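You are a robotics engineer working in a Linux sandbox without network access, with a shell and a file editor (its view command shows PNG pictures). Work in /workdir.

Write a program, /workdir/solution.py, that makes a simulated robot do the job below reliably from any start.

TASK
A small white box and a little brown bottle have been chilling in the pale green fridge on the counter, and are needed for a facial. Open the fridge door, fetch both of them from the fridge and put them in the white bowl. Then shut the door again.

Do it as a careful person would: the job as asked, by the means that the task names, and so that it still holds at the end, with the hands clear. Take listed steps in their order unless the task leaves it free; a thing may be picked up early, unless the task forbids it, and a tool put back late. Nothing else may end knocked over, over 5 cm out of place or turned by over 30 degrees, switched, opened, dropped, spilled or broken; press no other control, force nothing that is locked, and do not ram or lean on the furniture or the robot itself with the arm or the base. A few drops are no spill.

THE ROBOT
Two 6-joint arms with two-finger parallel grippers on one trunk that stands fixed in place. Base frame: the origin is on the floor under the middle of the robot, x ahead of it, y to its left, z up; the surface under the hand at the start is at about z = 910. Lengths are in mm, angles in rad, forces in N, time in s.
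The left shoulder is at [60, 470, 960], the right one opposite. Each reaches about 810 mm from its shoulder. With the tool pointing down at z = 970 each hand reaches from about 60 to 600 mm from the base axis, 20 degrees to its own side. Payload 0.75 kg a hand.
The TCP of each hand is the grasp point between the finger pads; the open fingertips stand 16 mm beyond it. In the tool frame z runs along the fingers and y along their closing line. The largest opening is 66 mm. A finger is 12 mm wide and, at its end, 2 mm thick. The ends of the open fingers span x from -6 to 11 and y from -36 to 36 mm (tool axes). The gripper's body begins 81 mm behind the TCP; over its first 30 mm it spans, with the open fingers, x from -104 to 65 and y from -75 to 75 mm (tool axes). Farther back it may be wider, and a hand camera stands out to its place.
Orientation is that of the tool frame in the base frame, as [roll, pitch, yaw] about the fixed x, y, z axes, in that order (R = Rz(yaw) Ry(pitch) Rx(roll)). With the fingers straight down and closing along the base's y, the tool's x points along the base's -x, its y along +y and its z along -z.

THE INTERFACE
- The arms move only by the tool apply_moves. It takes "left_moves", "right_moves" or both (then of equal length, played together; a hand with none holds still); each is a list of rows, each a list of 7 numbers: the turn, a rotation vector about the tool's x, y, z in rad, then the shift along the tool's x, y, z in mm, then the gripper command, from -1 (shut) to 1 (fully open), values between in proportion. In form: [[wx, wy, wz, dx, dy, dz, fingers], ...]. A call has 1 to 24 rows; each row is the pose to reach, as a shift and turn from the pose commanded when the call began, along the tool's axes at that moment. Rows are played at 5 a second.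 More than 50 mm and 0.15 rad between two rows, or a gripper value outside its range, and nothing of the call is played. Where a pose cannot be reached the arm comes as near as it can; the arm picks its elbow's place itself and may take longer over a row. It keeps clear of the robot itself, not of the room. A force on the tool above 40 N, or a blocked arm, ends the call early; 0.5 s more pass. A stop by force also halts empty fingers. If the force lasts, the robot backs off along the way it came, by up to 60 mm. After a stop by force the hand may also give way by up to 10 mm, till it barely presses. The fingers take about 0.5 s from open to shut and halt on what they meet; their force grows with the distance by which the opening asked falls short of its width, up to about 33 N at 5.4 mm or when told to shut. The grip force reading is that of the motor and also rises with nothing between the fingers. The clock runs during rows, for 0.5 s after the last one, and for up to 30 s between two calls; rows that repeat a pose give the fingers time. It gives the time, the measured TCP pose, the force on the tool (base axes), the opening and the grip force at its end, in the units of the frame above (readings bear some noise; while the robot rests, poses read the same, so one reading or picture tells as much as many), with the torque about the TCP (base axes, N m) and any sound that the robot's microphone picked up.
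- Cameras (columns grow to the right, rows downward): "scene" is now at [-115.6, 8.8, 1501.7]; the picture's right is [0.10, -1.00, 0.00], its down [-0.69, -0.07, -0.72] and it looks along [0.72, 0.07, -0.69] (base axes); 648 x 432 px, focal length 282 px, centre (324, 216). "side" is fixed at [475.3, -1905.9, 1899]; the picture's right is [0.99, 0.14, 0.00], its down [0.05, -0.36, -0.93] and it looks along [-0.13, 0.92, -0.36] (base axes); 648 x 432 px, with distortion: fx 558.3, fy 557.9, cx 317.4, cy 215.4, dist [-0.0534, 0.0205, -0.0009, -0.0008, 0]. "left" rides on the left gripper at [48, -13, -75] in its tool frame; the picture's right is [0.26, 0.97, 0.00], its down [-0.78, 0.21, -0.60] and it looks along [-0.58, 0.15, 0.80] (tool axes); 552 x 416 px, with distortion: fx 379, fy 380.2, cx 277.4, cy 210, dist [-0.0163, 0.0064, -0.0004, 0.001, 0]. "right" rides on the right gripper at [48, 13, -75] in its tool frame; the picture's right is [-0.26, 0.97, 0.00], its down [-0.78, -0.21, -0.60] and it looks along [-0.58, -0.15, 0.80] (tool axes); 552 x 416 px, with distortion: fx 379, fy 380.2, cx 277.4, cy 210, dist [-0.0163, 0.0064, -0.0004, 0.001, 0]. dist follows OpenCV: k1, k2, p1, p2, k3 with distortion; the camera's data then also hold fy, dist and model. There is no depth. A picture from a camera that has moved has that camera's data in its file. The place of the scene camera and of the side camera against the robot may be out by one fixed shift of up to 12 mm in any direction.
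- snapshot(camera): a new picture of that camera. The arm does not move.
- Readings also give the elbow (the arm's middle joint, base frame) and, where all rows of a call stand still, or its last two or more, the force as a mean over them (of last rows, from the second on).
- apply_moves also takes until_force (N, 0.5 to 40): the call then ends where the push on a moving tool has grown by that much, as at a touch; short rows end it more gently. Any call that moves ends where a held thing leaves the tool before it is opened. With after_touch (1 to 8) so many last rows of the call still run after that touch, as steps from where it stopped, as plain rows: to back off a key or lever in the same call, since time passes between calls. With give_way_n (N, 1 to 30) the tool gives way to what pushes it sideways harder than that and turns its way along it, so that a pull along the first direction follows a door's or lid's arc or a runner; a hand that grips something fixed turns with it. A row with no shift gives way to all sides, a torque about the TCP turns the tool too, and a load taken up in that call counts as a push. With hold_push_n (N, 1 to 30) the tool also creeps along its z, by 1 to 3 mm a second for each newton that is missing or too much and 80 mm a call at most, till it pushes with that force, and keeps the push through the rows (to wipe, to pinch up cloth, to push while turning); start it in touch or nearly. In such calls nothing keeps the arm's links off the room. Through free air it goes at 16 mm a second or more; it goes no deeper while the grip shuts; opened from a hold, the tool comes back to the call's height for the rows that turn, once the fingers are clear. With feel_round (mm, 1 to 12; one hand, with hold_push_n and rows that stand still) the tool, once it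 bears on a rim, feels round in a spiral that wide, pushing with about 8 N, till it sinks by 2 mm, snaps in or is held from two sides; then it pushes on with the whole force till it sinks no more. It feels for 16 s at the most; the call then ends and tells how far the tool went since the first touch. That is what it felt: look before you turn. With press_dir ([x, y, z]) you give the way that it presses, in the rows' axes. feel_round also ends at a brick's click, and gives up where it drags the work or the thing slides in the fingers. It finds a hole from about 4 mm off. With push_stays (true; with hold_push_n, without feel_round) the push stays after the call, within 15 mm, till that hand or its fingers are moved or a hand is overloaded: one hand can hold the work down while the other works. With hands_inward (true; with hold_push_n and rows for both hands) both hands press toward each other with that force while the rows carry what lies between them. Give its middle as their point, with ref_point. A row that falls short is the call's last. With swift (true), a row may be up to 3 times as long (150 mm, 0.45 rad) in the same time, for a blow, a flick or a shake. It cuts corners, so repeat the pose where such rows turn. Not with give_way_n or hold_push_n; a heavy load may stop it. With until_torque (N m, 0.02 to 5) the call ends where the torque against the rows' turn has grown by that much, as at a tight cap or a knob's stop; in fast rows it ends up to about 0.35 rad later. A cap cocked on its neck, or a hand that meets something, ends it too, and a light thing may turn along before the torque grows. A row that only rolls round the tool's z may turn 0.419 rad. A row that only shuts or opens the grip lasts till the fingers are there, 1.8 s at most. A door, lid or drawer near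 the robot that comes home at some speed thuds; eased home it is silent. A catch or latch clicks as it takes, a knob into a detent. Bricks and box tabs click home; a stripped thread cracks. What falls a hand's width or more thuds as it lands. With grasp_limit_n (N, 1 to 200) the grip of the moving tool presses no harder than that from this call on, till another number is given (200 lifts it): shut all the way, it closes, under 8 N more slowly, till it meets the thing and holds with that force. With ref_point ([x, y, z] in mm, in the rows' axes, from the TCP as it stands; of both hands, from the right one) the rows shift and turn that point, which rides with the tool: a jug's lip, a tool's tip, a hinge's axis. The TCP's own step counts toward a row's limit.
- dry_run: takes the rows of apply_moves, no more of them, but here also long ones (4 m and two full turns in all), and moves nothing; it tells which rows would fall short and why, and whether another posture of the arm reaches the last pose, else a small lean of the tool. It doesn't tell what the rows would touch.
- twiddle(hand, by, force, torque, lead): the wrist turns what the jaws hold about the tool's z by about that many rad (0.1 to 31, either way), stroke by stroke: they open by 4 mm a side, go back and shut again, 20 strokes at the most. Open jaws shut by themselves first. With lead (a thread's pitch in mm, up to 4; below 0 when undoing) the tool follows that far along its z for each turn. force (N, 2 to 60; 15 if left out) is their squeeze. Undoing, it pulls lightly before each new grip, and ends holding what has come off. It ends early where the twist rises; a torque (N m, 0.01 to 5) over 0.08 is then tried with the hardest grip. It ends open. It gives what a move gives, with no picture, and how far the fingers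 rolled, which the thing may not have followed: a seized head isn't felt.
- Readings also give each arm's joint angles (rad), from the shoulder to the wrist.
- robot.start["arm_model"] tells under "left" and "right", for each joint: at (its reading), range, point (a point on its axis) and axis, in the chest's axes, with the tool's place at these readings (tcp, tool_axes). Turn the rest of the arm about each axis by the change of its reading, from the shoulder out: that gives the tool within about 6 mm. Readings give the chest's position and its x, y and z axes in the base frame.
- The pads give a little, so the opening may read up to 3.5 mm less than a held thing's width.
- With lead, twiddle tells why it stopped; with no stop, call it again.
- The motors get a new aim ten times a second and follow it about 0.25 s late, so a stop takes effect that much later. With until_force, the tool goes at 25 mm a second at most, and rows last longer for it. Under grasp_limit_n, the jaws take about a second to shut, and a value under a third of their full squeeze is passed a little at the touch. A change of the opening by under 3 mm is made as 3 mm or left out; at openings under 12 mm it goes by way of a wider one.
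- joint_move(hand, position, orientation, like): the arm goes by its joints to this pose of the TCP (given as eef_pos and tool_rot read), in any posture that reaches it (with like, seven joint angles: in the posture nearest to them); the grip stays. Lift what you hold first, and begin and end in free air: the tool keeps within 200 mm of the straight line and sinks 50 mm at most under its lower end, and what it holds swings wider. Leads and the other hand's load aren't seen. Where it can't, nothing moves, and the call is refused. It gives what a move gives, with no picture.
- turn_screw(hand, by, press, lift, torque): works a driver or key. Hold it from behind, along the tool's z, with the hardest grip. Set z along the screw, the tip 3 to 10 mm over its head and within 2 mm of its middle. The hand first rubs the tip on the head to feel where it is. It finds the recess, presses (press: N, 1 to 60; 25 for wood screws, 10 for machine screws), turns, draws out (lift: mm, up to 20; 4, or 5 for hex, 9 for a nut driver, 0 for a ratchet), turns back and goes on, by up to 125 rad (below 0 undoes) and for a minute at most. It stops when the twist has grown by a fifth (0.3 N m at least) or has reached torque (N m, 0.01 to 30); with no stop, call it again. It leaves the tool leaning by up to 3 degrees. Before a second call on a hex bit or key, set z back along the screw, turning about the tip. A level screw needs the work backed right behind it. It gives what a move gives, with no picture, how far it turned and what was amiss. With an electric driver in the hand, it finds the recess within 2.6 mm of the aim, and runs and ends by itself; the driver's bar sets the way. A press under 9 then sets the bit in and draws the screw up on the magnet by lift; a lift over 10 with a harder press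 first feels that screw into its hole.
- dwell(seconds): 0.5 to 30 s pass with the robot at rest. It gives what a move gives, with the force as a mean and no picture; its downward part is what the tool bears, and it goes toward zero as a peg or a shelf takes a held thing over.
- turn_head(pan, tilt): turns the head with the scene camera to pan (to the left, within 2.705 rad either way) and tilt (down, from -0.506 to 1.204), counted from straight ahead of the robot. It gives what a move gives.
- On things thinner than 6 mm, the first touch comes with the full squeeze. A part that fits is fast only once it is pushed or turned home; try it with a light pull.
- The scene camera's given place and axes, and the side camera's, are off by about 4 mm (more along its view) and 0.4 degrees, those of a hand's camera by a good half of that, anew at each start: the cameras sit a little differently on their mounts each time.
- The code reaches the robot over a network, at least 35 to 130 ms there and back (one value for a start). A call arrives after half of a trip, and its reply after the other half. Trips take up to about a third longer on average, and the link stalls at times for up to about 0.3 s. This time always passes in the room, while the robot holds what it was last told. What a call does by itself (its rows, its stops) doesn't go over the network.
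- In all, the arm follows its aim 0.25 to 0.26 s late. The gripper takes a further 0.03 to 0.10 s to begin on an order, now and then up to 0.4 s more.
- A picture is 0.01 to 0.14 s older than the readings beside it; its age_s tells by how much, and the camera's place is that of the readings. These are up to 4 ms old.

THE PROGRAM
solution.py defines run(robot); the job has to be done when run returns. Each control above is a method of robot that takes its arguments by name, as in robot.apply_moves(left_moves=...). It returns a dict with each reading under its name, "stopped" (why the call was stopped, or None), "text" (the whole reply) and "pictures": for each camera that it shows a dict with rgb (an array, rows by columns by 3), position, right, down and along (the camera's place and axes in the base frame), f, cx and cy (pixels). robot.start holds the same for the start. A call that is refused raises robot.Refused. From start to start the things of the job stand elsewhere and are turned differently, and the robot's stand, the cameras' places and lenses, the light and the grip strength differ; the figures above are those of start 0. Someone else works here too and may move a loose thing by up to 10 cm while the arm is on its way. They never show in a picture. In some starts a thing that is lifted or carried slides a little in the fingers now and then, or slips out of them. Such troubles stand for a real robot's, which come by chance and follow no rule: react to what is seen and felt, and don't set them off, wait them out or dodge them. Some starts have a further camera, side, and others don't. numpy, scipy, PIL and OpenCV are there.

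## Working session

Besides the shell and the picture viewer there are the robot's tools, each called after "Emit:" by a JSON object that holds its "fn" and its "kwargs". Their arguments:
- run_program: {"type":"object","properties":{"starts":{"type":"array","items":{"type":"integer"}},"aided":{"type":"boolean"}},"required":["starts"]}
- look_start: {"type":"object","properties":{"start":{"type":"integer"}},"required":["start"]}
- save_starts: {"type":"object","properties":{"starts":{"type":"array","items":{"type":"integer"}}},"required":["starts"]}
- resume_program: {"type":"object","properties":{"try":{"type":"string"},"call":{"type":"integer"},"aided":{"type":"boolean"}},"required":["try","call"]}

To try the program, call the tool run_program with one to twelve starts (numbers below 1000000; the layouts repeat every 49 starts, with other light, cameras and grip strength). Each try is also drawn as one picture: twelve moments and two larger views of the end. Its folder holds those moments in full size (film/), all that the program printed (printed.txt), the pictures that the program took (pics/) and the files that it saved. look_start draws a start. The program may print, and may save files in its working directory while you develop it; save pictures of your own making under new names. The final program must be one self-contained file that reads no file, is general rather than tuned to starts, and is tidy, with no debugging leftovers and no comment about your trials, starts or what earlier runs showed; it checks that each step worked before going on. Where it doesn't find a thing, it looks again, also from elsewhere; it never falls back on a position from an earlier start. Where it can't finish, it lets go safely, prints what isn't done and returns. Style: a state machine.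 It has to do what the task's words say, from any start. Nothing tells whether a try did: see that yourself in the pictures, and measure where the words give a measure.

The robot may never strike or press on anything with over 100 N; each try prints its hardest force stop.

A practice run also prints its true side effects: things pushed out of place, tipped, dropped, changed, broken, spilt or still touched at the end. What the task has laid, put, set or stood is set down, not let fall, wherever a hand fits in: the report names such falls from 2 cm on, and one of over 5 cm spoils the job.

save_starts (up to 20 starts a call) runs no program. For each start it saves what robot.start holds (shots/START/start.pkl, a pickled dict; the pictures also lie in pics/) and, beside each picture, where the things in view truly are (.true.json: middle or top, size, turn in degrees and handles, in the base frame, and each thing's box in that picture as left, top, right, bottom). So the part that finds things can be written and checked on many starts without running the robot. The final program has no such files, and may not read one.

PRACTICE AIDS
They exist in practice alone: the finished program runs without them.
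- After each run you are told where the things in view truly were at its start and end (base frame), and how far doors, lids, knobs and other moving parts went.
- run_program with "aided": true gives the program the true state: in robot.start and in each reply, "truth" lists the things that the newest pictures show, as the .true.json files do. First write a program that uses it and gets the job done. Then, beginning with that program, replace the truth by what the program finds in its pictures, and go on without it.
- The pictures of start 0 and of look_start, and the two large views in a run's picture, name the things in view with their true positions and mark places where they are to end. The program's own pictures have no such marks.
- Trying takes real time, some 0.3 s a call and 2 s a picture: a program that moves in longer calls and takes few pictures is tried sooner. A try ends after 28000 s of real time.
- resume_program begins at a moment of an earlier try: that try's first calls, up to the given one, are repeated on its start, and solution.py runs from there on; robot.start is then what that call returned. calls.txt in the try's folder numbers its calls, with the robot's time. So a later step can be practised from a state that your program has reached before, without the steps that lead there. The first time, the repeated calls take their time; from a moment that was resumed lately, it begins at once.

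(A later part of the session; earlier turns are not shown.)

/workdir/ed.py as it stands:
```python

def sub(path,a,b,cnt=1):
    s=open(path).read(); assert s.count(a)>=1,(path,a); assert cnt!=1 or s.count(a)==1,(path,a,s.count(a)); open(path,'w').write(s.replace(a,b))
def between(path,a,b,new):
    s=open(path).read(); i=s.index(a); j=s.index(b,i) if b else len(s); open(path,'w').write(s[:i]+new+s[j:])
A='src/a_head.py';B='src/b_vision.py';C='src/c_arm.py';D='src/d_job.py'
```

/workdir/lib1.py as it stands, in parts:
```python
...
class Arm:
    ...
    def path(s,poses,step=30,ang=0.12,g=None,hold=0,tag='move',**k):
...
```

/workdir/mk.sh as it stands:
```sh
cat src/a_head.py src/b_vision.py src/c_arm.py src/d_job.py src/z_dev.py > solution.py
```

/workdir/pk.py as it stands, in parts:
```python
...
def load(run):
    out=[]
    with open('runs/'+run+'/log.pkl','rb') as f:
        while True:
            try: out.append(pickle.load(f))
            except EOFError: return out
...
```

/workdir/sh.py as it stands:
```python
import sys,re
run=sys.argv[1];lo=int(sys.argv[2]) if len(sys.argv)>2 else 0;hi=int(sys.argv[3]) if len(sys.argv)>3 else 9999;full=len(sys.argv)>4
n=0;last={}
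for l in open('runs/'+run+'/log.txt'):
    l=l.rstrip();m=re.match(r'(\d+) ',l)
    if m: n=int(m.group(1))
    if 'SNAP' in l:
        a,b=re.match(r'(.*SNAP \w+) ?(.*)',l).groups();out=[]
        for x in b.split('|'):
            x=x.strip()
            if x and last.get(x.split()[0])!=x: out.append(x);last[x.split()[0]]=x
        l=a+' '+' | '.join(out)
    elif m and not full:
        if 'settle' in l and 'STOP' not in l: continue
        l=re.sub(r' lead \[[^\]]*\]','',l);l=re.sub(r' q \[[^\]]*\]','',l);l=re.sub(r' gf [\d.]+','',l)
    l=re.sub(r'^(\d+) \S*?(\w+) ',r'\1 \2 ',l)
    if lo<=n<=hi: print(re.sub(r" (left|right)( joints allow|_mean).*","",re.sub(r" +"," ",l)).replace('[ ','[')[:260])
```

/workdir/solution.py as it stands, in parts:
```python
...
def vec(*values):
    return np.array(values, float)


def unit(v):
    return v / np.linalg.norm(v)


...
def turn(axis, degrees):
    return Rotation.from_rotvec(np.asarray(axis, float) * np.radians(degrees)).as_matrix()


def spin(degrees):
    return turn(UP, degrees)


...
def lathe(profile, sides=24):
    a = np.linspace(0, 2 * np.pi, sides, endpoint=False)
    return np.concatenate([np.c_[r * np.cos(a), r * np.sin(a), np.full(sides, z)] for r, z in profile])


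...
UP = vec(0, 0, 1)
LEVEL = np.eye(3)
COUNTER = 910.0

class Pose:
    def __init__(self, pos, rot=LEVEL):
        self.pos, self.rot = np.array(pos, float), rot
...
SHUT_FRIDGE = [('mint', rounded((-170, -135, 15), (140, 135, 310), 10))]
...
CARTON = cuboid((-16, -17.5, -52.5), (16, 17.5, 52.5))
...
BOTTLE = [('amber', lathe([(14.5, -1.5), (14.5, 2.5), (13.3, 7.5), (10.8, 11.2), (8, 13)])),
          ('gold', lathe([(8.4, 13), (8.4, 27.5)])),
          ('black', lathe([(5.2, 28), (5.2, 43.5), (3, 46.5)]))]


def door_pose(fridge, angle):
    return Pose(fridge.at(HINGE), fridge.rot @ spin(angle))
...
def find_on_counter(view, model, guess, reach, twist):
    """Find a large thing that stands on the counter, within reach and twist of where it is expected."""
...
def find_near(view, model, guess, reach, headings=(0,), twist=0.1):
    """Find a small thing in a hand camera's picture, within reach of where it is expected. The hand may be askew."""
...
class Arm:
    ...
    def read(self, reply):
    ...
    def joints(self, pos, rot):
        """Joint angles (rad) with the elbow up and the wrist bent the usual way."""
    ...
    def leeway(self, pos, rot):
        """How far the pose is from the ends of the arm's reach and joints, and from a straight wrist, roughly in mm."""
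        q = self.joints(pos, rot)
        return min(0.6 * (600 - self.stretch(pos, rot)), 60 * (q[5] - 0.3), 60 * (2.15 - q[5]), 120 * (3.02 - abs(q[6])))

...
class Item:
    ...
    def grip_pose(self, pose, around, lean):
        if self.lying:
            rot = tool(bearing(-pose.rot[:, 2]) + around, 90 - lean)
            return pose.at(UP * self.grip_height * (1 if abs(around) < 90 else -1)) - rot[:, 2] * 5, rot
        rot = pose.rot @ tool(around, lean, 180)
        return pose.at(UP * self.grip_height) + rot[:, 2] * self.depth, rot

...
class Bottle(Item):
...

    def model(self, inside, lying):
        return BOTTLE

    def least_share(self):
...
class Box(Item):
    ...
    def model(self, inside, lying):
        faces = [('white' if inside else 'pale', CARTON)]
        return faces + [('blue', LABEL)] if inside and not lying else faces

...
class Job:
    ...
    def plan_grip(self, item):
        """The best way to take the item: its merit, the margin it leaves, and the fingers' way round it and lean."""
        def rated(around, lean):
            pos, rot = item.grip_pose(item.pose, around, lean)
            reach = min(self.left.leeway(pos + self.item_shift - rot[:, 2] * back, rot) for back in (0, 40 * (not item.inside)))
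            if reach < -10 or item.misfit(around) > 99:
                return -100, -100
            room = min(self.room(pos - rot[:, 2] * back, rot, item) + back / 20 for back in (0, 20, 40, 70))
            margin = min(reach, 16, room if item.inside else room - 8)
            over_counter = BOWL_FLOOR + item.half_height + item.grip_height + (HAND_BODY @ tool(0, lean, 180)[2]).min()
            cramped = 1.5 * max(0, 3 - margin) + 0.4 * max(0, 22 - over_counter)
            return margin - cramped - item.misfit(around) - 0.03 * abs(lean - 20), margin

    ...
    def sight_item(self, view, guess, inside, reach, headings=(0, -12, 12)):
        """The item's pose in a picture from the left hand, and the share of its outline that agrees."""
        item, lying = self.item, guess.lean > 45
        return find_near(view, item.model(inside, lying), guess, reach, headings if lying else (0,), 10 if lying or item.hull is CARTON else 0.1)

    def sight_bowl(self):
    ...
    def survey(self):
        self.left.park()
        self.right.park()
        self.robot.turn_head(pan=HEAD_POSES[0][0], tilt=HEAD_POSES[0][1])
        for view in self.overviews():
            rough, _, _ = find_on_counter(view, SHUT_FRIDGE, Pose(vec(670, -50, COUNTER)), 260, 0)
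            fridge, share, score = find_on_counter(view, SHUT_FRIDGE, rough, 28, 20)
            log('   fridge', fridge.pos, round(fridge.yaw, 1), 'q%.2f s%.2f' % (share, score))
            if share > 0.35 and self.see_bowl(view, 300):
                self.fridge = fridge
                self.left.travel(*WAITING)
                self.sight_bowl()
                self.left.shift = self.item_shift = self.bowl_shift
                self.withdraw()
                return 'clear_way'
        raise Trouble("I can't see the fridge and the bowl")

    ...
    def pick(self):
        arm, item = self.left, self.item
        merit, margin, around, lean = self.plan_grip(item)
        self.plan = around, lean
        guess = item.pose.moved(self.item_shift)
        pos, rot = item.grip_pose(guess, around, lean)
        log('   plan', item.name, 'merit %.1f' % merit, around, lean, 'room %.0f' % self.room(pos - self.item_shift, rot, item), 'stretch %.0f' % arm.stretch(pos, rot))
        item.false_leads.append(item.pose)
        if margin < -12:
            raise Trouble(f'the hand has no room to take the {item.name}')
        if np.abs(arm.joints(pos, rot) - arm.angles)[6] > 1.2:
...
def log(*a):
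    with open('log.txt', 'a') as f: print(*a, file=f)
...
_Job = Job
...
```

```bash
cd /workdir && cat > /tmp/e.py <<'E'
import sys; sys.path.insert(0,'/workdir')
from ed import *
sub(B,"""          ('black', lathe([(5.2, 28), (5.2, 43.5), (3, 46.5)]))]
""","""          ('black', lathe([(5.2, 28), (5.2, 43.5), (3, 46.5)]))]
BOTTLE_FROM_FOOT = [('amber', lathe([(14, -46.5), (14.5, -41)])),
                    ('odd', lathe([(14, -46.5), (14.5, -45), (14.5, 2.5), (13.3, 7.5), (10.8, 11.2), (8, 13)]))]
""")
sub(D,"""    def model(self, inside, lying):
        return BOTTLE
""","""    def model(self, inside, lying, from_foot=False):
        return BOTTLE_FROM_FOOT if from_foot else BOTTLE
""")
sub(D,"""    def model(self, inside, lying):
        faces""","""    def model(self, inside, lying, from_foot=False):
        faces""")
sub(D,"""        return find_near(view, item.model(inside, lying), guess, reach, headings if lying else (0,), 10 if lying or item.hull is CARTON else 0.1)
""","""        model = item.model(inside, lying, unit(guess.pos - view.pos) @ guess.rot[:, 2] > 0.5)
        return find_near(view, model, guess, reach, headings if lying else (0,), 10 if lying or item.hull is CARTON else 0.1)
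""")
E
python3 /tmp/e.py && sh mk.sh && cat x4.py && cat x4.py >> solution.py && python3 -c "import solution"
```

```text
class Job(Job):
    def carry(self, poses, step):
        seed = int(abs(self.robot.start['left_eef_pos'][0] * 10 + self.robot.start['right_eef_pos'][1] * 10))
        name, where = SCEN[seed % len(SCEN)]
        for pose in poses:
            key = (self.item.name, self.tries[self.item.name])
            self.cnt = getattr(self, 'cnt', Counter()); self.cnt[key] += 1
            k, frac = where
            if key == (name, 1) and self.cnt[key] == k:
                arm = self.left
                log('   INJECT drop', name, where)
                mid = arm.goal + (pose[0] - arm.goal) * frac
                arm.try_follow([(mid, arm.goal_rot)], step=step)
                if name == 'bottle':
                    arm.try_follow([(mid, turn(arm.goal_rot[:, 1], 14 if seed % 3 else -14) @ arm.goal_rot @ spin(12 * (seed % 5 - 2)))], step=step)
                arm.try_follow([(mid + unit(pose[0] - mid + 1e-3) * 40, arm.goal_rot)], step=step, opening=60)
                arm.try_follow([(arm.goal + UP * 25 - flat(arm.goal_rot[:, 2]) * 25, arm.goal_rot)]); arm.grip(0)
            _Job.carry(self, [pose], step)
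SCEN = [(n, w) for n in ('bottle', 'box') for w in ((2, 0.8), (3, 0.5), (3, 0.9), (5, 0.4))]
```

Emit:
{"fn": "run_program", "kwargs": {"starts": [45,23,12], "aided": true}}

```text
start 45: the program ran to its end; ended at 314 s after 237 calls; force stops 0; side effects: none; picture: runs/036_start45/film.png
truly, at the start (base frame, mm): skincare fridge door middle [463.0, -49.0, 1070.0], turned to 0.0 degrees (shut 0.0, open 115.0); manicure soak bowl middle [336.0, 200.0, 938.0], turned -145.0 degrees; coconut oil bottle middle [430.0, 510.0, 979.0], turned -90.0 degrees; cooling globe middle [400.0, 410.0, 972.0], turned 90.0 degrees; almond oil bottle middle [430.0, 610.0, 979.0], turned -90.0 degrees; cooling globe middle [520.0, 410.0, 972.0], turned 90.0 degrees; skincare fridge power switch middle [530.0, -189.0, 960.0], turned to -10.0 degrees (shut -10.0, open 10.0); teal wax pot middle [400.0, 730.0, 954.0], turned 90.0 degrees; skincare fridge middle [620.0, -50.0, 1065.0], turned -90.0 degrees; jade roller stone middle [550.0, 295.0, 921.0], turned to 1.6 degrees (shut 0.0, open 360.0); massage oil warmer power switch middle [626.0, 555.0, 945.0], turned to -10.0 degrees (shut -10.0, open 10.0); jade roller middle [550.0, 233.0, 918.0], turned 180.0 degrees; massage oil warmer middle [680.0, 550.0, 965.0], turned -90.0 degrees
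truly, at the end (base frame, mm): skincare fridge door middle [316.0, -182.0, 1070.0], turned to 95.5 degrees (shut 0.0, open 115.0); lavender oil bottle middle [437.0, 239.0, 924.0], turned -47.0 degrees; manicure soak bowl middle [304.0, 219.0, 938.0], turned -136.0 degrees; eye gel box middle [500.0, -70.0, 1010.0], turned 90.0 degrees; coconut oil bottle middle [430.0, 510.0, 979.0], turned -90.0 degrees; cooling globe middle [400.0, 410.0, 972.0], turned 90.0 degrees; almond oil bottle middle [430.0, 610.0, 979.0], turned -90.0 degrees; cooling globe middle [520.0, 410.0, 972.0], turned 90.0 degrees; teal wax pot middle [400.0, 730.0, 954.0], turned 90.0 degrees; jade roller stone middle [550.0, 295.0, 921.0], turned to 1.6 degrees (shut 0.0, open 360.0); skincare fridge power switch middle [530.0, -189.0, 960.0], turned to -10.0 degrees (shut -10.0, open 10.0)
truly, parts that move: skincare fridge door turns from 0 (shut) to 115 (open) degrees: 0 at the start, 0 to 95.6 on the way, 95.5 at the end; skincare fridge power switch turns from -10 (shut) to 10 (open) degrees: -10 at the start, -10 to -10 on the way, -10 at the end; jade roller stone turns from 0 (shut) to 360 (open) degrees: 1.6 at the start, 1.6 to 1.6 on the way, 1.6 at the end; massage oil warmer power switch turns from -10 (shut) to 10 (open) degrees: -10 at the start, -10 to -10 on the way, -10 at the end; third warming counter cupboard door turns from 0 (shut) to 94 (open) degrees: 0 at the start, 0 to 0 on the way, 0 at the end
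place: the bottle slipped out of the fingers
lift: the bottle slipped out of the fingers
lift: the left arm was held up: out of reach
lift: the left arm was held up: out of reach
lift: the left arm was held up: out of reach
put_back: the left arm was held up: out of reach
put_back: the left arm was held up: out of reach
put_back: the left arm was held up: out of reach
put_back: the left arm was held up: out of reach
Not done: the bottle is not in the bowl; the box is not in the bowl; the door may not be shut

start 23: the program ran to its end; ended at 253 s after 202 calls; force stops 0; side effects: none; picture: runs/036_start23/film.png
truly, at the start (base frame, mm): skincare fridge door middle [563.0, 1.0, 1070.0], turned to 0.0 degrees (shut 0.0, open 115.0); manicure soak bowl middle [403.0, 257.0, 938.0], turned -69.0 degrees; eye gel box middle [600.0, -20.0, 1010.0], turned 90.0 degrees
truly, at the end (base frame, mm): skincare fridge door middle [563.0, 1.0, 1070.0], turned to 0.0 degrees (shut 0.0, open 115.0); lavender oil bottle middle [418.0, 255.0, 960.0], turned 153.0 degrees; manicure soak bowl middle [403.0, 257.0, 938.0], turned -69.0 degrees; eye gel box middle [388.0, 261.0, 966.0], turned 84.0 degrees; cooling globe middle [500.0, 460.0, 972.0], turned 90.0 degrees; coconut oil bottle middle [530.0, 560.0, 979.0], turned -90.0 degrees; almond oil bottle middle [530.0, 660.0, 979.0], turned -90.0 degrees; cooling globe middle [620.0, 460.0, 972.0], turned 90.0 degrees
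truly, parts that move: skincare fridge door turns from 0 (shut) to 115 (open) degrees: 0 at the start, 0 to 97.1 on the way, 0 at the end; jade roller stone turns from 0 (shut) to 360 (open) degrees: 1.6 at the start, 1.6 to 1.6 on the way, 1.6 at the end; skincare fridge power switch turns from -10 (shut) to 10 (open) degrees: -10 at the start, -10 to -10 on the way, -10 at the end
lift: the bottle slipped out of the fingers
Both are in the bowl and the door is shut.

start 12: the program ran to its end; ended at 227 s after 182 calls; force stops 0; side effects: none; picture: runs/036_start12/film.png
truly, at the start (base frame, mm): skincare fridge door middle [463.0, -49.0, 1070.0], turned to 0.0 degrees (shut 0.0, open 115.0); manicure soak bowl middle [350.0, 212.0, 938.0], turned -34.0 degrees; skincare fridge middle [620.0, -50.0, 1065.0], turned -90.0 degrees; cooling globe middle [400.0, 410.0, 972.0], turned 90.0 degrees; jade roller middle [550.0, 233.0, 918.0], turned 180.0 degrees; jade roller stone middle [550.0, 295.0, 921.0], turned to 1.6 degrees (shut 0.0, open 360.0)
truly, at the end (base frame, mm): skincare fridge door middle [461.0, -49.0, 1070.0], turned to 0.0 degrees (shut 0.0, open 115.0); lavender oil bottle middle [371.0, 206.0, 960.0], turned 95.0 degrees; manicure soak bowl middle [350.0, 212.0, 938.0], turned -34.0 degrees; eye gel box middle [339.0, 216.0, 966.0], turned 86.0 degrees; coconut oil bottle middle [430.0, 510.0, 979.0], turned -90.0 degrees; cooling globe middle [400.0, 410.0, 972.0], turned 90.0 degrees; almond oil bottle middle [430.0, 610.0, 979.0], turned -90.0 degrees; cooling globe middle [520.0, 410.0, 972.0], turned 90.0 degrees; teal wax pot middle [400.0, 730.0, 954.0], turned 90.0 degrees; jade roller stone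 middle [550.0, 295.0, 921.0], turned to 1.6 degrees (shut 0.0, open 360.0)
truly, parts that move: skincare fridge door turns from 0 (shut) to 115 (open) degrees: 0 at the start, 0 to 96 on the way, 0 at the end; jade roller stone turns from 0 (shut) to 360 (open) degrees: 1.6 at the start, 1.6 to 1.6 on the way, 1.6 at the end; massage oil warmer power switch turns from -10 (shut) to 10 (open) degrees: -10 at the start, -10 to -10 on the way, -10 at the end; skincare fridge power switch turns from -10 (shut) to 10 (open) degrees: -10 at the start, -10 to -10 on the way, -10 at the end
lift: the bottle slipped out of the fingers
Both are in the bowl and the door is shut.
```

```bash
cd /workdir && sh mk.sh; python3 sh.py 036_start45 70 240 | cut -c1-220 | grep -v "see_any\|see_cab\|see_bowl" | head -150
```

```text
71 look SNAP left 
 item [-23.3 1.6 0.9] [4.2 4.2 0.4] q0.71
72 pick l t88 at [479. -3.5 1035.3] err [-0.5 -0.8 -1.3] F [-12.8 19.4 -2.8] w 45.5
73 look SNAP left door [316, -182, 1070] 95.4
 item [-23.8 1.7 2.3] [3.8 2.4 0.4] q0.60
74 pick l t90 at [496.8 -8.6 1021.9] err [-2.4 -0.5 -3.7] F [-12.8 19.9 -2.4] w 45.5
76 grip l t94 at [500.7 -9.4 1026.6] err [1.5 -1.3 1. ] F [-8.6 14.5 0.2] w 12.2
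== lift
77 carry l t95 at [500.4 -9.9 1042. ] err [3.7 -2.5 -13.6] F [-8.3 14.4 -7.6] w 12.2
78 carry l t96 at [486. -7.9 1045. ] err [7.7 -5.4 -22.6] F [15.5 -24.5 1.3] w 12.2
79 carry l t98 at [423.7 7.7 1080.2] err [8.1 -6.8 -15.4] F [11.5 -20.5 3.1] w 12.2
== place
80 carry l t99 at [421.8 10.8 1056.2] err [6.2 -3.7 -2.6] F [6. -12.2 3.2] w 12.2
 INJECT drop bottle (5, 0.4)
81 carry l t100 at [363.8 88.3 1052.7] err [4.1 -7.5 -6.1] F [7.6 -15.6 0.4] w 12.2
82 carry l t102 at [364. 92. 1060.9] err [4.3 -3.8 2.1] F [5.4 -9.4 1.4] w 12.2
83 carry l t104 at [342.9 124.8 1057.8] err [5.9 -4. -1. ] F [7.2 -14.7 -1. ] w 59.7
84 carry l t105 at [320.2 130.9 1080.4] err [6.4 -4.1 -3.4] F [4.1 -5.5 -5.2] w 59.7
85 grip l t108 at [318.6 131.9 1080.9] err [4.8 -3.1 -2.9] F [1.1 0.5 -8.7] w 0.0
86 carry l t110 at [278. 211.6 1064.5] err [2.3 -6.2 5.7] F [1.6 -13.4 3.1] w 0.0
!! place: the bottle slipped out of the fingers
== find_item
87 grip l t112 at [277.4 212.5 1064. ] err [1.7 -5.3 5.2] F [-0.2 3.3 -1.1] w 46.1
88 withdraw l t113 at [207.1 236. 1140.6] err [5.6 -5.5 0.6] F [2.7 -2. -8.4] w 46.1
89 travel l t115 at [280.9 296.3 1196.3] err [0.9 -3.7 -3.7] F [-3. -0.2 -8.4] w 46.1
90 overview SNAP scene door [316, -182, 1070] 95.5 | bottle [426, 160, 924] -55.0 90
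 see_in_fridge bottle [601. 44.5 1004.5] s0.17
 see_in_fridge box [520.6 -75.3 1010.5] s0.56
== search
91 sight_bowl l t117 at [293.3 212.7 1079.3] err [1. 0.1 7.5] F [-1.3 -1. 6.3] w 66.1
92 overview SNAP scene 
93 look SNAP left 
 spot_bowl [-19.4 -0.2 2.3] [1.4 -0.9 0. ] q0.94
 marks bottle 0
94 withdraw l t119 at [214.7 233.3 1135.4] err [0.1 -4. -4.6] F [2.6 -2.5 -9.6] w 66.1
95 travel l t120 at [278.6 294.5 1194.2] err [-1.4 -5.5 -5.8] F [-1.9 -0.9 -8. ] w 66.1
96 overview SNAP scene 
97 look_at l t123 at [362.7 48.3 1149.1] err [-2.2 2.5 -6.3] F [-6. 13.1 -3.8] w 66.1
98 look SNAP left door [316, -182, 1070] 95.6
99 look_at l t125 at [317.2 37.3 1127.9] err [3.1 -4.6 -19.6] F [1. -2.1 -8.6] w 66.1
100 look SNAP left 
101 look_at l t127 at [299.3 146.6 1141.3] err [3.8 -4.3 -6.2] F [6. -13.7 5.5] w 66.1
102 look SNAP left 
103 look_at l t129 at [277. 252. 1145.2] err [2.7 -4.2 -2.3] F [5.8 -10.4 6.3] w 66.1
104 look SNAP left 
105 withdraw l t131 at [274. 254.3 1156.3] err [-0.3 -1.9 -6.2] F [1.4 2.9 -10.1] w 66.1
106 travel l t132 at [281. 295.1 1192.7] err [1. -4.9 -7.3] F [2.9 0.3 -8.9] w 66.1
== pick
 plan bottle merit 6.1 -10 40.0 room 16 stretch 555
107 pick l t138 at [504.1 227.7 985.8] err [-10.4 4. -8.6] F [-14.2 4.3 0.2] w 66.1
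110 look SNAP left door [316, -183, 1070] 95.6
 item [-28.9 1.6 -1.4] [-1.4 1. -11.3] q0.61
111 pick l t143 at [473.4 190.4 968.8] err [-6.1 1.9 0.3] F [-20. 8.3 -4.1] w 66.1
114 look SNAP left 
 item [-27.2 1. -0.1] [-6. -2.8 -9.8] q0.62
115 pick l t147 at [467.9 179.3 932.4] err [4.8 -1.7 -14.4] F [36.2 -15.2 0.1] w 66.1
118 look SNAP left 
 item [-28. 1.4 -1.1] [-1.2 -0.8 -10.3] q0.61
119 pick l t151 at [452.1 176.6 925.7] err [4.3 2.1 -1.4] F [31.7 -13.2 2.3] w 66.1
120 grip l t155 at [449.1 174.8 926.6] err [1.3 0.3 -0.5] F [16. -8. -0.2] w 14.2
== lift
121 carry l t157 at [450.6 174.8 956.5] err [1. -0.5 -0.6] F [0.2 0.3 -0.4] w 0.0 STOP stopped in row 3 (left hand): the held thing left the tool; the commanded pose is now the measured one
!! lift: the bottle slipped out of the fingers
== find_item
122 grip l t158 at [450.6 174.8 956.5] err [2.2 -1. 18. ] F [0.9 -0.4 0.3] w 66.1
123 withdraw l t160 at [458.8 203.4 1001.3] err [-44.8 5. -138.7] F [-16.6 5.6 -9.5] w 66.1 left hand out of reach, approached as far as the arm can: row 3 (row 3: joint 5 at its end (1 is at the shoulder); short by 18.0
124 withdraw l t161 at [423.5 226.1 1059.7] err [69. -40. -120.3] F [29.2 -12. 6.6] w 66.1 left hand out of reach, approached as far as the arm can: row 3 (row 3: joint 5 at its end (1 is at the shoulder); short by 39.0 
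125 joint_move l t163 at [281. 297. 1199.] err [-73.5 30.9 19. ] F [3.6 -8.2 9.4] w 66.1
126 overview SNAP scene door [316, -182, 1070] 95.6 | bottle [426, 164, 924] -63.0 90
 see_in_fridge bottle [621. 44.5 1004.5] s0.18
 see_in_fridge box [516.7 -72.3 1010.5] s0.56
== search
127 sight_bowl l t165 at [289.6 212.8 1074.2] err [-2.2 0.7 1.9] F [-1.5 -2.4 7.3] w 66.1
128 overview SNAP scene 
129 look SNAP left 
 spot_bowl [-18.9 -0.1 2.8] [1.4 -0.9 -0. ] q0.98
 marks bottle 0
130 withdraw l t167 at [214.9 237. 1132.9] err [0.8 0.1 -7.1] F [2.5 -2.3 -8.9] w 66.1
131 travel l t169 at [279.6 298.1 1193. ] err [-0.4 -1.9 -7. ] F [-2.4 0.1 -7.9] w 66.1
132 overview SNAP scene 
133 look_at l t171 at [361.7 47.9 1152.5] err [-3.7 2. -3.4] F [-6.2 14.3 -4.2] w 66.1
134 look SNAP left 
135 look_at l t174 at [314.9 36.6 1127.4] err [0.3 -5.3 -20.6] F [-0.5 -1. -8.7] w 66.1
136 look SNAP left 
137 look_at l t176 at [294.8 142.9 1143.4] err [-1. -8. -4.6] F [5.6 -13.9 6. ] w 66.1
138 look SNAP left 
139 look_at l t178 at [276.2 249. 1147.4] err [1.7 -7.2 -0.6] F [5.4 -9.9 7.1] w 66.1
140 look SNAP left 
141 withdraw l t180 at [275.8 251.7 1157.2] err [1.3 -4.5 -5.8] F [0.8 0.3 -8.9] w 66.1
142 travel l t182 at [280.9 295.8 1193.3] err [0.9 -4.2 -6.7] F [3.1 -0.8 -8.7] w 66.1
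== pick
 plan bottle merit 6.2 -10 45.0 room 16 stretch 559
143 pick l t187 at [481.3 241.6 1036.7] err [-37.8 14.7 49.8] F [-31.9 7.7 -9.1] w 66.1 left hand out of reach, approached as far as the arm can: row 17 (row 17: joint 5 at its end (1 is at the shoulder); short by 7.0 mm
146 look SNAP left door [316, -182, 1070] 95.5
 item [-28.1 7.1 0.6] [3.1 6.9 -20.8] q0.50
147 pick l t192 at [483.4 212.4 963.7] err [-4.2 26.3 -2.4] F [12.9 -4.2 4.3] w 66.1 left hand out of reach, approached as far as the arm can: row 2 (row 2: joint 5 at its end (1 is at the shoulder); short by 9.0 mm and 
150 look SNAP left 
 item [-27.8 6.1 -0.3] [4.3 5.1 -19.3] q0.61
151 pick l t196 at [456.4 183.6 950.5] err [-10.7 2.8 5.7] F [2.8 0.4 4.2] w 66.1
154 look SNAP left 
 item [-25.7 5.2 -1. ] [-1.2 -1.5 -17.9] q0.63
155 pick l t200 at [455.3 172.2 927.5] err [3.4 -3.4 0.3] F [10.5 -4.6 4. ] w 66.1
156 grip l t203 at [454.9 172.3 925.7] err [3. -3.3 -1.5] F [-9. 4.8 0.9] w 14.8
== lift
157 carry l t205 at [450.5 175.9 932.5] err [-3.5 -0.3 -24.7] F [-5.7 2. -9.3] w 14.2
159 carry l t207 at [444.3 178.7 961.2] err [-17.8 -0. -86. ] F [33.3 -17. -0.9] w 14.2 left hand out of reach, approached as far as the arm can: row 2 (row 2: joint 5 at its end (1 is at the shoulder); short by 14.0 mm 
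160 carry l t208 at [439.1 182.6 980.6] err [-23. 3.9 -66.6] F [33.4 -16.5 1.3] w 14.2 left hand out of reach, approached as far as the arm can: row 2 (row 2: joint 5 at its end (1 is at the shoulder); short by 8.0 mm an
161 carry l t209 at [435.6 184.8 992.7] err [-26.5 6.1 -54.5] F [32. -15.5 2. ] w 14.2 left hand out of reach, approached as far as the arm can: row 2 (row 2: joint 5 at its end (1 is at the shoulder); short by 14.0 mm a
162 carry l t210 at [434. 186. 998.5] err [-28.1 7.3 -48.7] F [34.7 -15.7 3.6] w 14.2 left hand out of reach, approached as far as the arm can: row 1 (row 1: joint 5 at its end (1 is at the shoulder); short by 6.0 mm and
163 carry l t210 at [433.4 186.1 1001.1] err [-28.7 7.4 -46.1] F [25.6 -12.4 0.3] w 14.2 left hand out of reach, approached as far as the arm can: row 1 (row 1: joint 5 at its end (1 is at the shoulder); short by 8.0 mm 
164 carry l t211 at [431.7 188. 1007.8] err [-30.4 9.3 -39.4] F [29. -14.7 2.1] w 14.2 left hand out of reach, approached as far as the arm can: row 1 (row 1: joint 5 at its end (1 is at the shoulder); short by 8.0 mm an
165 carry l t212 at [429.4 188.2 1011.5] err [-32.7 9.5 -35.7] F [33.4 -15.9 4.3] w 14.2 left hand out of reach, approached as far as the arm can: row 1 (row 1: joint 5 at its end (1 is at the shoulder); short by 10.0 mm
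166 carry l t213 at [429. 189. 1013.8] err [-33.1 10.3 -33.4] F [31.7 -16. 3.6] w 14.2 left hand out of reach, approached as far as the arm can: row 1 (row 1: joint 5 at its end (1 is at the shoulder); short by 7.0 mm an
167 carry l t214 at [428.2 189.4 1017.3] err [-33.9 10.7 -29.9] F [25.4 -13.2 0.9] w 14.2 left hand out of reach, approached as far as the arm can: row 1 (row 1: joint 5 at its end (1 is at the shoulder); short by 12.0 m
168 carry l t215 at [427.4 190.1 1017.7] err [-34.7 11.4 -29.5] F [18.9 -8.9 -1.1] w 14.2 left hand out of reach, approached as far as the arm can: row 1 (row 1: joint 5 at its end (1 is at the shoulder); short by 11.0 m
169 carry l t216 at [427. 190.6 1018.5] err [-35.1 11.9 -28.7] F [17.9 -9.1 -1.2] w 14.2 left hand out of reach, approached as far as the arm can: row 1 (row 1: joint 5 at its end (1 is at the shoulder); short by 12.0 mm
170 carry l t216 at [426.4 191. 1022.7] err [-35.7 12.3 -24.5] F [30.2 -15.1 4.1] w 14.2 left hand out of reach, approached as far as the arm can: row 1 (row 1: joint 5 at its end (1 is at the shoulder); short by 11.0 mm
!! lift: the left arm was held up: out of reach
== lift
171 carry l t217 at [425.6 190.9 1023.5] err [-36.5 12.2 -23.7] F [26.6 -12.5 1.8] w 14.2 left hand out of reach, approached as far as the arm can: row 1 (row 1: joint 5 at its end (1 is at the shoulder); short by 8.0 mm
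172 carry l t218 at [425.5 191. 1024. ] err [-36.6 12.3 -23.2] F [23.9 -12. 1.9] w 14.2 left hand out of reach, approached as far as the arm can: row 1 (row 1: joint 5 at its end (1 is at the shoulder); short by 11.0 mm 
173 carry l t219 at [425.3 191.4 1024.3] err [-36.8 12.7 -22.9] F [11.9 -6. -2.8] w 14.2 left hand out of reach, approached as far as the arm can: row 1 (row 1: joint 5 at its end (1 is at the shoulder); short by 9.0 mm 
174 carry l t220 at [424.7 191.6 1027. ] err [-37.4 12.9 -20.2] F [24.4 -12.8 1.6] w 14.2 left hand out of reach, approached as far as the arm can: row 1 (row 1: joint 5 at its end (1 is at the shoulder); short by 7.0 mm
175 carry l t221 at [424.1 192.4 1030.2] err [-38. 13.7 -17. ] F [32.5 -15.3 5.6] w 14.2 left hand out of reach, approached as far as the arm can: row 1 (row 1: joint 5 at its end (1 is at the shoulder); short by 8.0 mm 
176 carry l t222 at [423.9 192.4 1030.1] err [-38.2 13.7 -17.1] F [33.4 -15. 5.3] w 14.2 left hand out of reach, approached as far as the arm can: row 1 (row 1: joint 5 at its end (1 is at the shoulder); short by 15.0 mm
177 carry l t222 at [423.8 192.5 1030.2] err [-38.3 13.8 -17. ] F [32.8 -15.9 5.4] w 14.2 left hand out of reach, approached as far as the arm can: row 1 (row 1: joint 5 at its end (1 is at the shoulder); short by 15.0 m
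178 carry l t223 at [423.6 192.6 1030.5] err [-38.5 13.9 -16.7] F [26.5 -12.7 2.4] w 14.2 left hand out of reach, approached as far as the arm can: row 1 (row 1: joint 5 at its end (1 is at the shoulder); short by 15.0 m
179 carry l t224 at [423.6 192.6 1030.6] err [-38.5 13.9 -16.6] F [24.9 -11. 1.8] w 14.2 left hand out of reach, approached as far as the arm can: row 1 (row 1: joint 5 at its end (1 is at the shoulder); short by 13.0 mm
180 carry l t225 at [423.3 192.8 1032.4] err [-38.8 14.1 -14.8] F [31.5 -14.2 5.3] w 14.2 left hand out of reach, approached as far as the arm can: row 1 (row 1: joint 5 at its end (1 is at the shoulder); short by 14.0 m
181 carry l t226 at [423.2 192.9 1032.6] err [-38.9 14.2 -14.6] F [29.4 -14.6 4.3] w 14.2 left hand out of reach, approached as far as the arm can: row 1 (row 1: joint 5 at its end (1 is at the shoulder); short by 12.0 m
182 carry l t227 at [423.1 192.9 1032.7] err [-39. 14.2 -14.5] F [28.3 -13.9 3.6] w 14.2 left hand out of reach, approached as far as the arm can: row 1 (row 1: joint 5 at its end (1 is at the shoulder); short by 13.0 mm
!! lift: the left arm was held up: out of reach
== lift
183 carry l t228 at [423.1 193. 1032.8] err [-39. 14.3 -14.4] F [27.3 -12. 3.8] w 14.2 left hand out of reach, approached as far as the arm can: row 1 (row 1: joint 5 at its end (1 is at the shoulder); short by 13.0 mm a
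184 carry l t228 at [422.8 193. 1033.2] err [-39.3 14.3 -14. ] F [29.6 -13.5 3. ] w 14.2 left hand out of reach, approached as far as the arm can: row 1 (row 1: joint 5 at its end (1 is at the shoulder); short by 15.0 mm
185 carry l t229 at [422.8 193. 1033.4] err [-39.3 14.3 -13.8] F [27.6 -13.2 3.4] w 14.2 left hand out of reach, approached as far as the arm can: row 1 (row 1: joint 5 at its end (1 is at the shoulder); short by 13.0 mm
186 carry l t230 at [422.7 193.1 1033.5] err [-39.4 14.4 -13.7] F [26.1 -12.2 3.5] w 14.2 left hand out of reach, approached as far as the arm can: row 1 (row 1: joint 5 at its end (1 is at the shoulder); short by 12.0 m
187 carry l t231 at [422.6 193.2 1033.6] err [-39.5 14.5 -13.6] F [25.6 -11.9 1.9] w 14.2 left hand out of reach, approached as far as the arm can: row 1 (row 1: joint 5 at its end (1 is at the shoulder); short by 14.0 m
188 carry l t232 at [422.3 193.3 1033.7] err [-39.8 14.6 -13.5] F [26.7 -12.5 2. ] w 14.2 left hand out of reach, approached as far as the arm can: row 1 (row 1: joint 5 at its end (1 is at the shoulder); short by 12.0 m
189 carry l t233 at [422.2 193.4 1033.8] err [-39.9 14.7 -13.4] F [24.9 -12.3 3. ] w 14.2 left hand out of reach, approached as far as the arm can: row 1 (row 1: joint 5 at its end (1 is at the shoulder); short by 13.0 m
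190 carry l t233 at [422.2 193.4 1034. ] err [-39.9 14.7 -13.2] F [24.5 -11.2 1.8] w 14.2 left hand out of reach, approached as far as the arm can: row 1 (row 1: joint 5 at its end (1 is at the shoulder); short by 13.0 m
191 carry l t234 at [422.1 193.5 1034.2] err [-40. 14.8 -13. ] F [23.3 -10.9 1.9] w 14.2 left hand out of reach, approached as far as the arm can: row 1 (row 1: joint 5 at its end (1 is at the shoulder); short by 13.0 mm
192 carry l t235 at [422.1 193.5 1034.9] err [-40. 14.8 -12.3] F [3.8 -1.7 -5.9] w 14.2 left hand out of reach, approached as far as the arm can: row 1 (row 1: joint 5 at its end (1 is at the shoulder); short by 13.0 mm 
193 carry l t236 at [421.8 193.7 1035.4] err [-40.3 15. -11.8] F [0.7 0.3 -6.3] w 14.2 left hand out of reach, approached as far as the arm can: row 1 (row 1: joint 5 at its end (1 is at the shoulder); short by 12.0 mm a
194 carry l t237 at [421.5 193.5 1035.5] err [-40.6 14.8 -11.7] F [2. -1.5 -6.3] w 14.2 left hand out of reach, approached as far as the arm can: row 1 (row 1: joint 5 at its end (1 is at the shoulder); short by 12.0 mm 
!! lift: the left arm was held up: out of reach
== put_back
195 withdraw l t238 at [420.5 194.8 1039.3] err [-100.9 -4.8 -100.7] F [32.4 -15.5 5.3] w 14.2 left hand out of reach, approached as far as the arm can: row 1 (row 1: joint 5 at its end (1 is at the shoulder); short by 1
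196 withdraw l t238 at [417. 198.4 1047.4] err [56.5 -68.1 -132.6] F [28. -13.6 4. ] w 14.2 left hand out of reach, approached as far as the arm can: row 1 (row 1: joint 5 at its end (1 is at the shoulder); short by 32.0
197 joint_move l t241 at [281.1 296.7 1198.1] err [-79.4 30.2 18.1] F [3.1 -9.3 8.7] w 14.2
```

```bash
cd /workdir && python3 sh.py 036_start45 143 160 full | grep -E "^1(43|55|57|59) " | cut -c1-260; cat t43.py; python3 - <<'E'
import pickle
s=pickle.load(open('/workdir/shots/0/start.pkl','rb'))
print([j['range'] for j in s['arm_model']['left']['joints']] if 'joints' in s['arm_model']['left'] else s['arm_model']['left'])
E
```

```text
143 pick l t187 at [481.3 241.6 1036.7] err [-37.8 14.7 49.8] lead [0. 0. 4.] F [-31.9 7.7 -9.1] w 66.1 gf 0.1 q [0.28, 0.83, 0.0, 0.53, 0.7, 2.19, -1.97] left hand out of reach, approached as far as the arm can: row 17 (row 17: joint 5 at its end (1 is at the
155 pick l t200 at [455.3 172.2 927.5] err [3.4 -3.4 0.3] lead [9. -6.6 1.8] F [10.5 -4.6 4. ] w 66.1 gf 0.1 q [0.45, 1.05, 0.0, 0.49, 0.61, 2.14, -2.2]
157 carry l t205 at [450.5 175.9 932.5] err [-3.5 -0.3 -24.7] lead [9. -6.6 1.8] F [-5.7 2. -9.3] w 14.2 gf 15.1 q [0.45, 1.04, 0.0, 0.49, 0.62, 2.18, -2.17]
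159 carry l t207 at [444.3 178.7 961.2] err [-17.8 -0. -86. ] lead [9. -6.4 18. ] F [33.3 -17. -0.9] w 14.2 gf 15.0 q [0.45, 0.96, 0.0, 0.55, 0.63, 2.19, -2.16] left hand out of reach, approached as far as the arm can: row 2 (row 2: joint 5 at its end (1 is at
import pickle,numpy as np
from solution import *
import solution as S
class R:
    start=pickle.load(open('shots/0/start.pkl','rb'))
def mk(fr,yaw,bowl,box,shift):
    j=S._Job(R());j.fridge=Pose(vec(*fr,910),spin(yaw));j.bowl=Pose(vec(*bowl,910));j.angle=95;j.item_shift=vec(*shift)
    it=j.items[1];it.pose=Pose(vec(*box,1010.5),j.fridge.rot);return j,it
for args in (((620.5,-160.7),-1.8,(351,122),(503.8,-181),(-2,21,-4)),((620,-150),0,(351,122),(500,-170),(0,0,0)),((670,-100),0,(400,170),(550,-120),(0,0,0))):
    j,it=mk(*args);print(args,j.plan_grip(it))
    for a in range(-55,-24,5):
        o=[]
        for lean in (7.5,10,15,20,25):
            pos,rot=it.grip_pose(it.pose,a,lean)
            o.append('%4.0f/%3.0f/%3.0f/%3.0f'%(j.left.stretch(pos+j.item_shift,rot),j.left.leeway(pos+j.item_shift,rot),min(j.room(pos-rot[:,2]*b,rot,it) for b in range(0,70,10)),BOWL_FLOOR + it.half_height + it.grip_height + (HAND_BODY @ tool(0, lean, 180)[2]).min()))
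        print(a,*o)
{'at': [-0.00227, -0.33545, 0.0, 1.58511, 0.0014, 1.89962, -0.00419], 'range': [[-3.05433, 3.05433], [-1.81514, 1.22173], [0.0, 0.0], [0.03491, 3.10669], [-3.05433, 3.05433], [-1.8326, 2.19911], [-3.05433, 3.05433]], 'point': [[60.0, 470.0, -48.0], [60.0, 470.0, 0.0], [60.0, 470.0, 0.0], [17.5, 469.9, 302.9], [207.3, 470.3, 366.0], [302.1, 470.5, 397.6], [301.3, 470.4, 292.8]], 'axis': [[0.0, 0.0, -1.0], [-0.0022, 1.0, 0.0], [0.0, 0.0, 0.0], [-0.0022, 1.0, 0.0], [-0.9489, -0.0021, -0.3156], [-0.0018, 1.0, -0.0013], [0.0078, 0.0013, 1.0]], 'slides': [False, False, False, False, False, False, False], 'tcp': [300.7, 470.3, 197.8], 'tool_axes': [[-1.0, 0.0016, 0.007], [0.0016, 1.0, -0.0014], [-0.007, -0.0013, -1.0]]}
```

```bash
cd /workdir && cat > /tmp/e.py <<'E'
import sys; sys.path.insert(0,'/workdir')
from ed import *
sub(D,"""            reach = min(self.left.leeway(pos + self.item_shift - rot[:, 2] * back, rot) for back in (0, 40 * (not item.inside)))
""","""            offsets = (0,) if item.inside else (0, -rot[:, 2] * 40, UP * 120)
            reach = min(self.left.leeway(pos + self.item_shift + offset, rot) for offset in offsets)
""")
E
python3 /tmp/e.py && sh mk.sh && cat > t47.py <<'E'
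import pickle,numpy as np
from solution import *
import solution as S
class R:
    start=pickle.load(open('shots/0/start.pkl','rb'))
for p,bowl,heads in (((445,165),(354,198),(20,30,40)),((482,89),(354,198),(30,)),((420,42),(392,132),range(0,360,45)),((400,0),(354,198),range(0,360,45))):
  for h in heads:
    j=S._Job(R());j.fridge=Pose(vec(636,-52,910),spin(0));j.bowl=Pose(vec(*bowl,910));j.angle=95;j.item_shift=vec(-24,0,2)
    it=j.items[0];it.pose=Pose(vec(*p,924.5),spin(h)@turn((0,1,0),90));it.inside=False
    m=j.plan_grip(it);pos,rot=it.grip_pose(it.pose,*m[2:])
    print(p,h,np.round(m,1),[round(j.left.joints(pos+j.item_shift+UP*u,rot)[5],2) for u in (0,120)])
E
python3 t47.py
```

```text
(445, 165) 20 [ 1.4  3.3 10.  32.5] [np.float64(1.71), np.float64(2.08)]
(445, 165) 30 [ 2.2  2.8  0.  35. ] [np.float64(1.74), np.float64(2.09)]
(445, 165) 40 [ -0.4   2.6 -15.   30. ] [np.float64(1.72), np.float64(2.11)]
(482, 89) 30 [-27.4  -0.3 170.   45. ] [np.float64(1.22), np.float64(1.47)]
(420, 42) 0 [ -91.6  -24.6 -150.    60. ] [np.float64(1.59), np.float64(1.76)]
(420, 42) 45 [-51.5  -9.8 170.   55. ] [np.float64(1.7), np.float64(1.96)]
(420, 42) 90 [-52.4 -17.4  20.   27.5] [np.float64(0.76), np.float64(1.12)]
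(420, 42) 135 [-58.7 -16.8 -30.   20. ] [np.float64(0.95), np.float64(1.32)]
(420, 42) 180 [-71.6 -24.6  30.   60. ] [np.float64(1.59), np.float64(1.76)]
(420, 42) 225 [-31.5  -9.8 -10.   55. ] [np.float64(1.7), np.float64(1.96)]
(420, 42) 270 [ -72.4  -17.4 -160.    27.5] [np.float64(0.76), np.float64(1.12)]
(420, 42) 315 [-78.7 -16.8 150.   20. ] [np.float64(0.95), np.float64(1.32)]
(400, 0) 0 [ -12.3    8.5 -180.    45. ] [np.float64(1.1), np.float64(1.34)]
(400, 0) 45 [-21.3   3.9 150.   45. ] [np.float64(1.4), np.float64(1.68)]
(400, 0) 90 [ 5.4  8.  15.  30. ] [np.float64(0.75), np.float64(1.1)]
(400, 0) 135 [ 7.7  8.   0.  30. ] [np.float64(0.69), np.float64(1.05)]
(400, 0) 180 [ 7.7  8.5  0.  45. ] [np.float64(1.1), np.float64(1.34)]
(400, 0) 225 [ -1.3   3.9 -30.   45. ] [np.float64(1.4), np.float64(1.68)]
(400, 0) 270 [ -14.6    8.  -165.    30. ] [np.float64(0.75), np.float64(1.1)]
(400, 0) 315 [ -12.3    8.  -180.    30. ] [np.float64(0.69), np.float64(1.05)]
```

```bash
cd /workdir && cp -r src src_037 && cat > mkfinal.py <<'E'
import re
text=''.join(open('src/%s.py'%n).read() for n in ('a_head','b_vision','c_arm','d_job'))
text=''.join(l for l in text.splitlines(True) if not l.lstrip().startswith('log('))
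for a,b in (("fridge, share, score = find_on_counter(view, SHUT_FRIDGE","fridge, share, _ = find_on_counter(view, SHUT_FRIDGE"),
            ("merit, margin, around, lean = self.plan_grip","_, margin, around, lean = self.plan_grip")):
    assert text.count(a)==1,a
    text=text.replace(a,b)
text=re.sub(r'\n+(# -{20,} )',r'\n\n\n\1',text)
text=text.replace("COUNTER = 910.0\nclass","COUNTER = 910.0\n\n\nclass")
open('solution.py','w').write(text.rstrip()+'\n')
E
python3 mkfinal.py && python3 - <<'E'
import ast,collections
src=open('/workdir/solution.py').read();t=ast.parse(src)
loads=collections.Counter(n.id for n in ast.walk(t) if isinstance(n,ast.Name) and isinstance(n.ctx,ast.Load))
attrs=collections.Counter(n.attr for n in ast.walk(t) if isinstance(n,ast.Attribute) and isinstance(n.ctx,ast.Load))
strs={n.value for n in ast.walk(t) if isinstance(n,ast.Constant) and isinstance(n.value,str)}
for n in ast.walk(t):
    if isinstance(n,ast.FunctionDef):
        if not loads[n.name] and not attrs[n.name] and n.name not in strs and not n.name.startswith('__'): print('unused def',n.name)
        st={x.id for x in ast.walk(n) if isinstance(x,ast.Name) and isinstance(x.ctx,ast.Store)}
        ld={x.id for x in ast.walk(n) if isinstance(x,ast.Name) and isinstance(x.ctx,ast.Load)}
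        if st-ld-{'_'}: print('unused local',n.name,st-ld)
        ar={a.arg for a in n.args.args}-ld-{'self'}
        if ar: print('unused arg',n.name,ar)
for n in t.body:
    if isinstance(n,ast.Assign):
        for x in ast.walk(n):
            if isinstance(x,ast.Name) and isinstance(x.ctx,ast.Store) and not loads[x.id]: print('unused global',x.id)
for n in ast.walk(t):
    if isinstance(n,ast.Attribute) and isinstance(n.ctx,ast.Store) and not attrs[n.attr]: print('unused attr',n.attr)
for k in ('mint','shade','steel','pale','paper','blue','amber','gold','black','white','odd'): print(k,src.count("'%s'"%k),end='; ')
print(len(src.splitlines()),max(map(len,src.splitlines())))
E
grep -n "log(\|truth\|pickle\|open(" solution.py; sed -n 70,90p solution.py
```

```text
unused def run
unused def ray
unused arg model {'inside', 'lying'}
unused arg has_colour {'cool'}
unused arg headings {'step'}
unused arg headings_in_hand {'width', 'around'}
unused arg misfit_standing {'around'}
unused arg model {'from_foot'}
mint 5; shade 2; steel 2; pale 4; paper 2; blue 3; amber 3; gold 2; black 3; white 3; odd 4; 1367 146
153:        self.colour = np.log(cv2.GaussianBlur(rgb, (0, 0), 0.6) + 12)

def tube(centres, radius):
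    ball = lathe([(radius * np.cos(a), radius * np.sin(a)) for a in np.linspace(-np.pi / 2, np.pi / 2, 7)], 12)
    return (np.array(centres, float)[:, None] + ball).reshape(-1, 3)


UP = vec(0, 0, 1)
LEVEL = np.eye(3)
COUNTER = 910.0

class Pose:
    def __init__(self, pos, rot=LEVEL):
        self.pos, self.rot = np.array(pos, float), rot

    def at(self, points):
        return self.pos + np.asarray(points, float) @ self.rot.T

    def local(self, points):
        return (np.asarray(points, float) - self.pos) @ self.rot

    def moved(self, by):
```

```bash
cd /workdir && python3 - <<'E'
s=open('mkfinal.py').read()
s=s.replace('''text=text.replace("COUNTER = 910.0\\nclass"''','''text=re.sub(r"    def ray\\(self.*?\\n\\n","",text,flags=re.S)
text=text.replace("COUNTER = 910.0\\n\\nclass"''')
open('mkfinal.py','w').write(s)
E
python3 mkfinal.py && python3 -c "import solution" && grep -n "def ray" solution.py; sed -n 76,82p solution.py; sed -n 176,190p solution.py; grep -n "^#" solution.py; tail -16 solution.py; cp solution.py final_037.py
```

```text
UP = vec(0, 0, 1)
LEVEL = np.eye(3)
COUNTER = 910.0


class Pose:
    def __init__(self, pos, rot=LEVEL):
        change = self.colour - cv2.resize(usual, self.colour.shape[1::-1])
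        light = change.mean(2, keepdims=True)
        return np.clip(2 * np.abs(light[..., 0]) + 10 * np.linalg.norm(change - light, axis=2), 0, 1)

    def project(self, points):
        q = (np.asarray(points, float) - self.pos) @ self.axes.T
        n = q[..., :2] / np.maximum(q[..., 2:], 5)
        r2 = np.minimum((n ** 2).sum(-1, keepdims=True), 2)
        return n * (1 + r2 * (self.dist[0] + r2 * self.dist[1])) * self.focal + self.centre - 0.5

    def silhouette(self, points, margin=0):
        mask = np.zeros_like(self.hidden)
        hull = cv2.convexHull(np.clip(self.project(points), -5000, 5000).astype(np.int32))
        cv2.fillConvexPoly(mask, hull, 1)
        return cv2.polylines(mask, [hull], True, 1, 2 * margin + 1)
16:# ---------------------------------------------------------------- geometry
103:# ---------------------------------------------------------------- what the things look like
104:# A model is a list of convex parts, each with the colour map in which it stands out. The fridge
105:# and the bowl have their origin at their foot, the door at its hinge, the rest in their middle.
140:# ---------------------------------------------------------------- vision
348:# ---------------------------------------------------------------- arms
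523:# ---------------------------------------------------------------- room for the hand
554:# ---------------------------------------------------------------- the two things to fetch
653:# ---------------------------------------------------------------- the job
            return 'find_item'
        if not again and self.wanted():
            self.fetching = False
            return 'regain_door'
        return 'regain_door' if again else 'give_up'


def run(robot):
    job = Job(robot)
    state = 'survey'
    while state:
        try:
            state = getattr(job, state)()
        except (Trouble, robot.Refused) as trouble:
            print(f'{state}: {trouble}')
            state = job.after_trouble(state)
```

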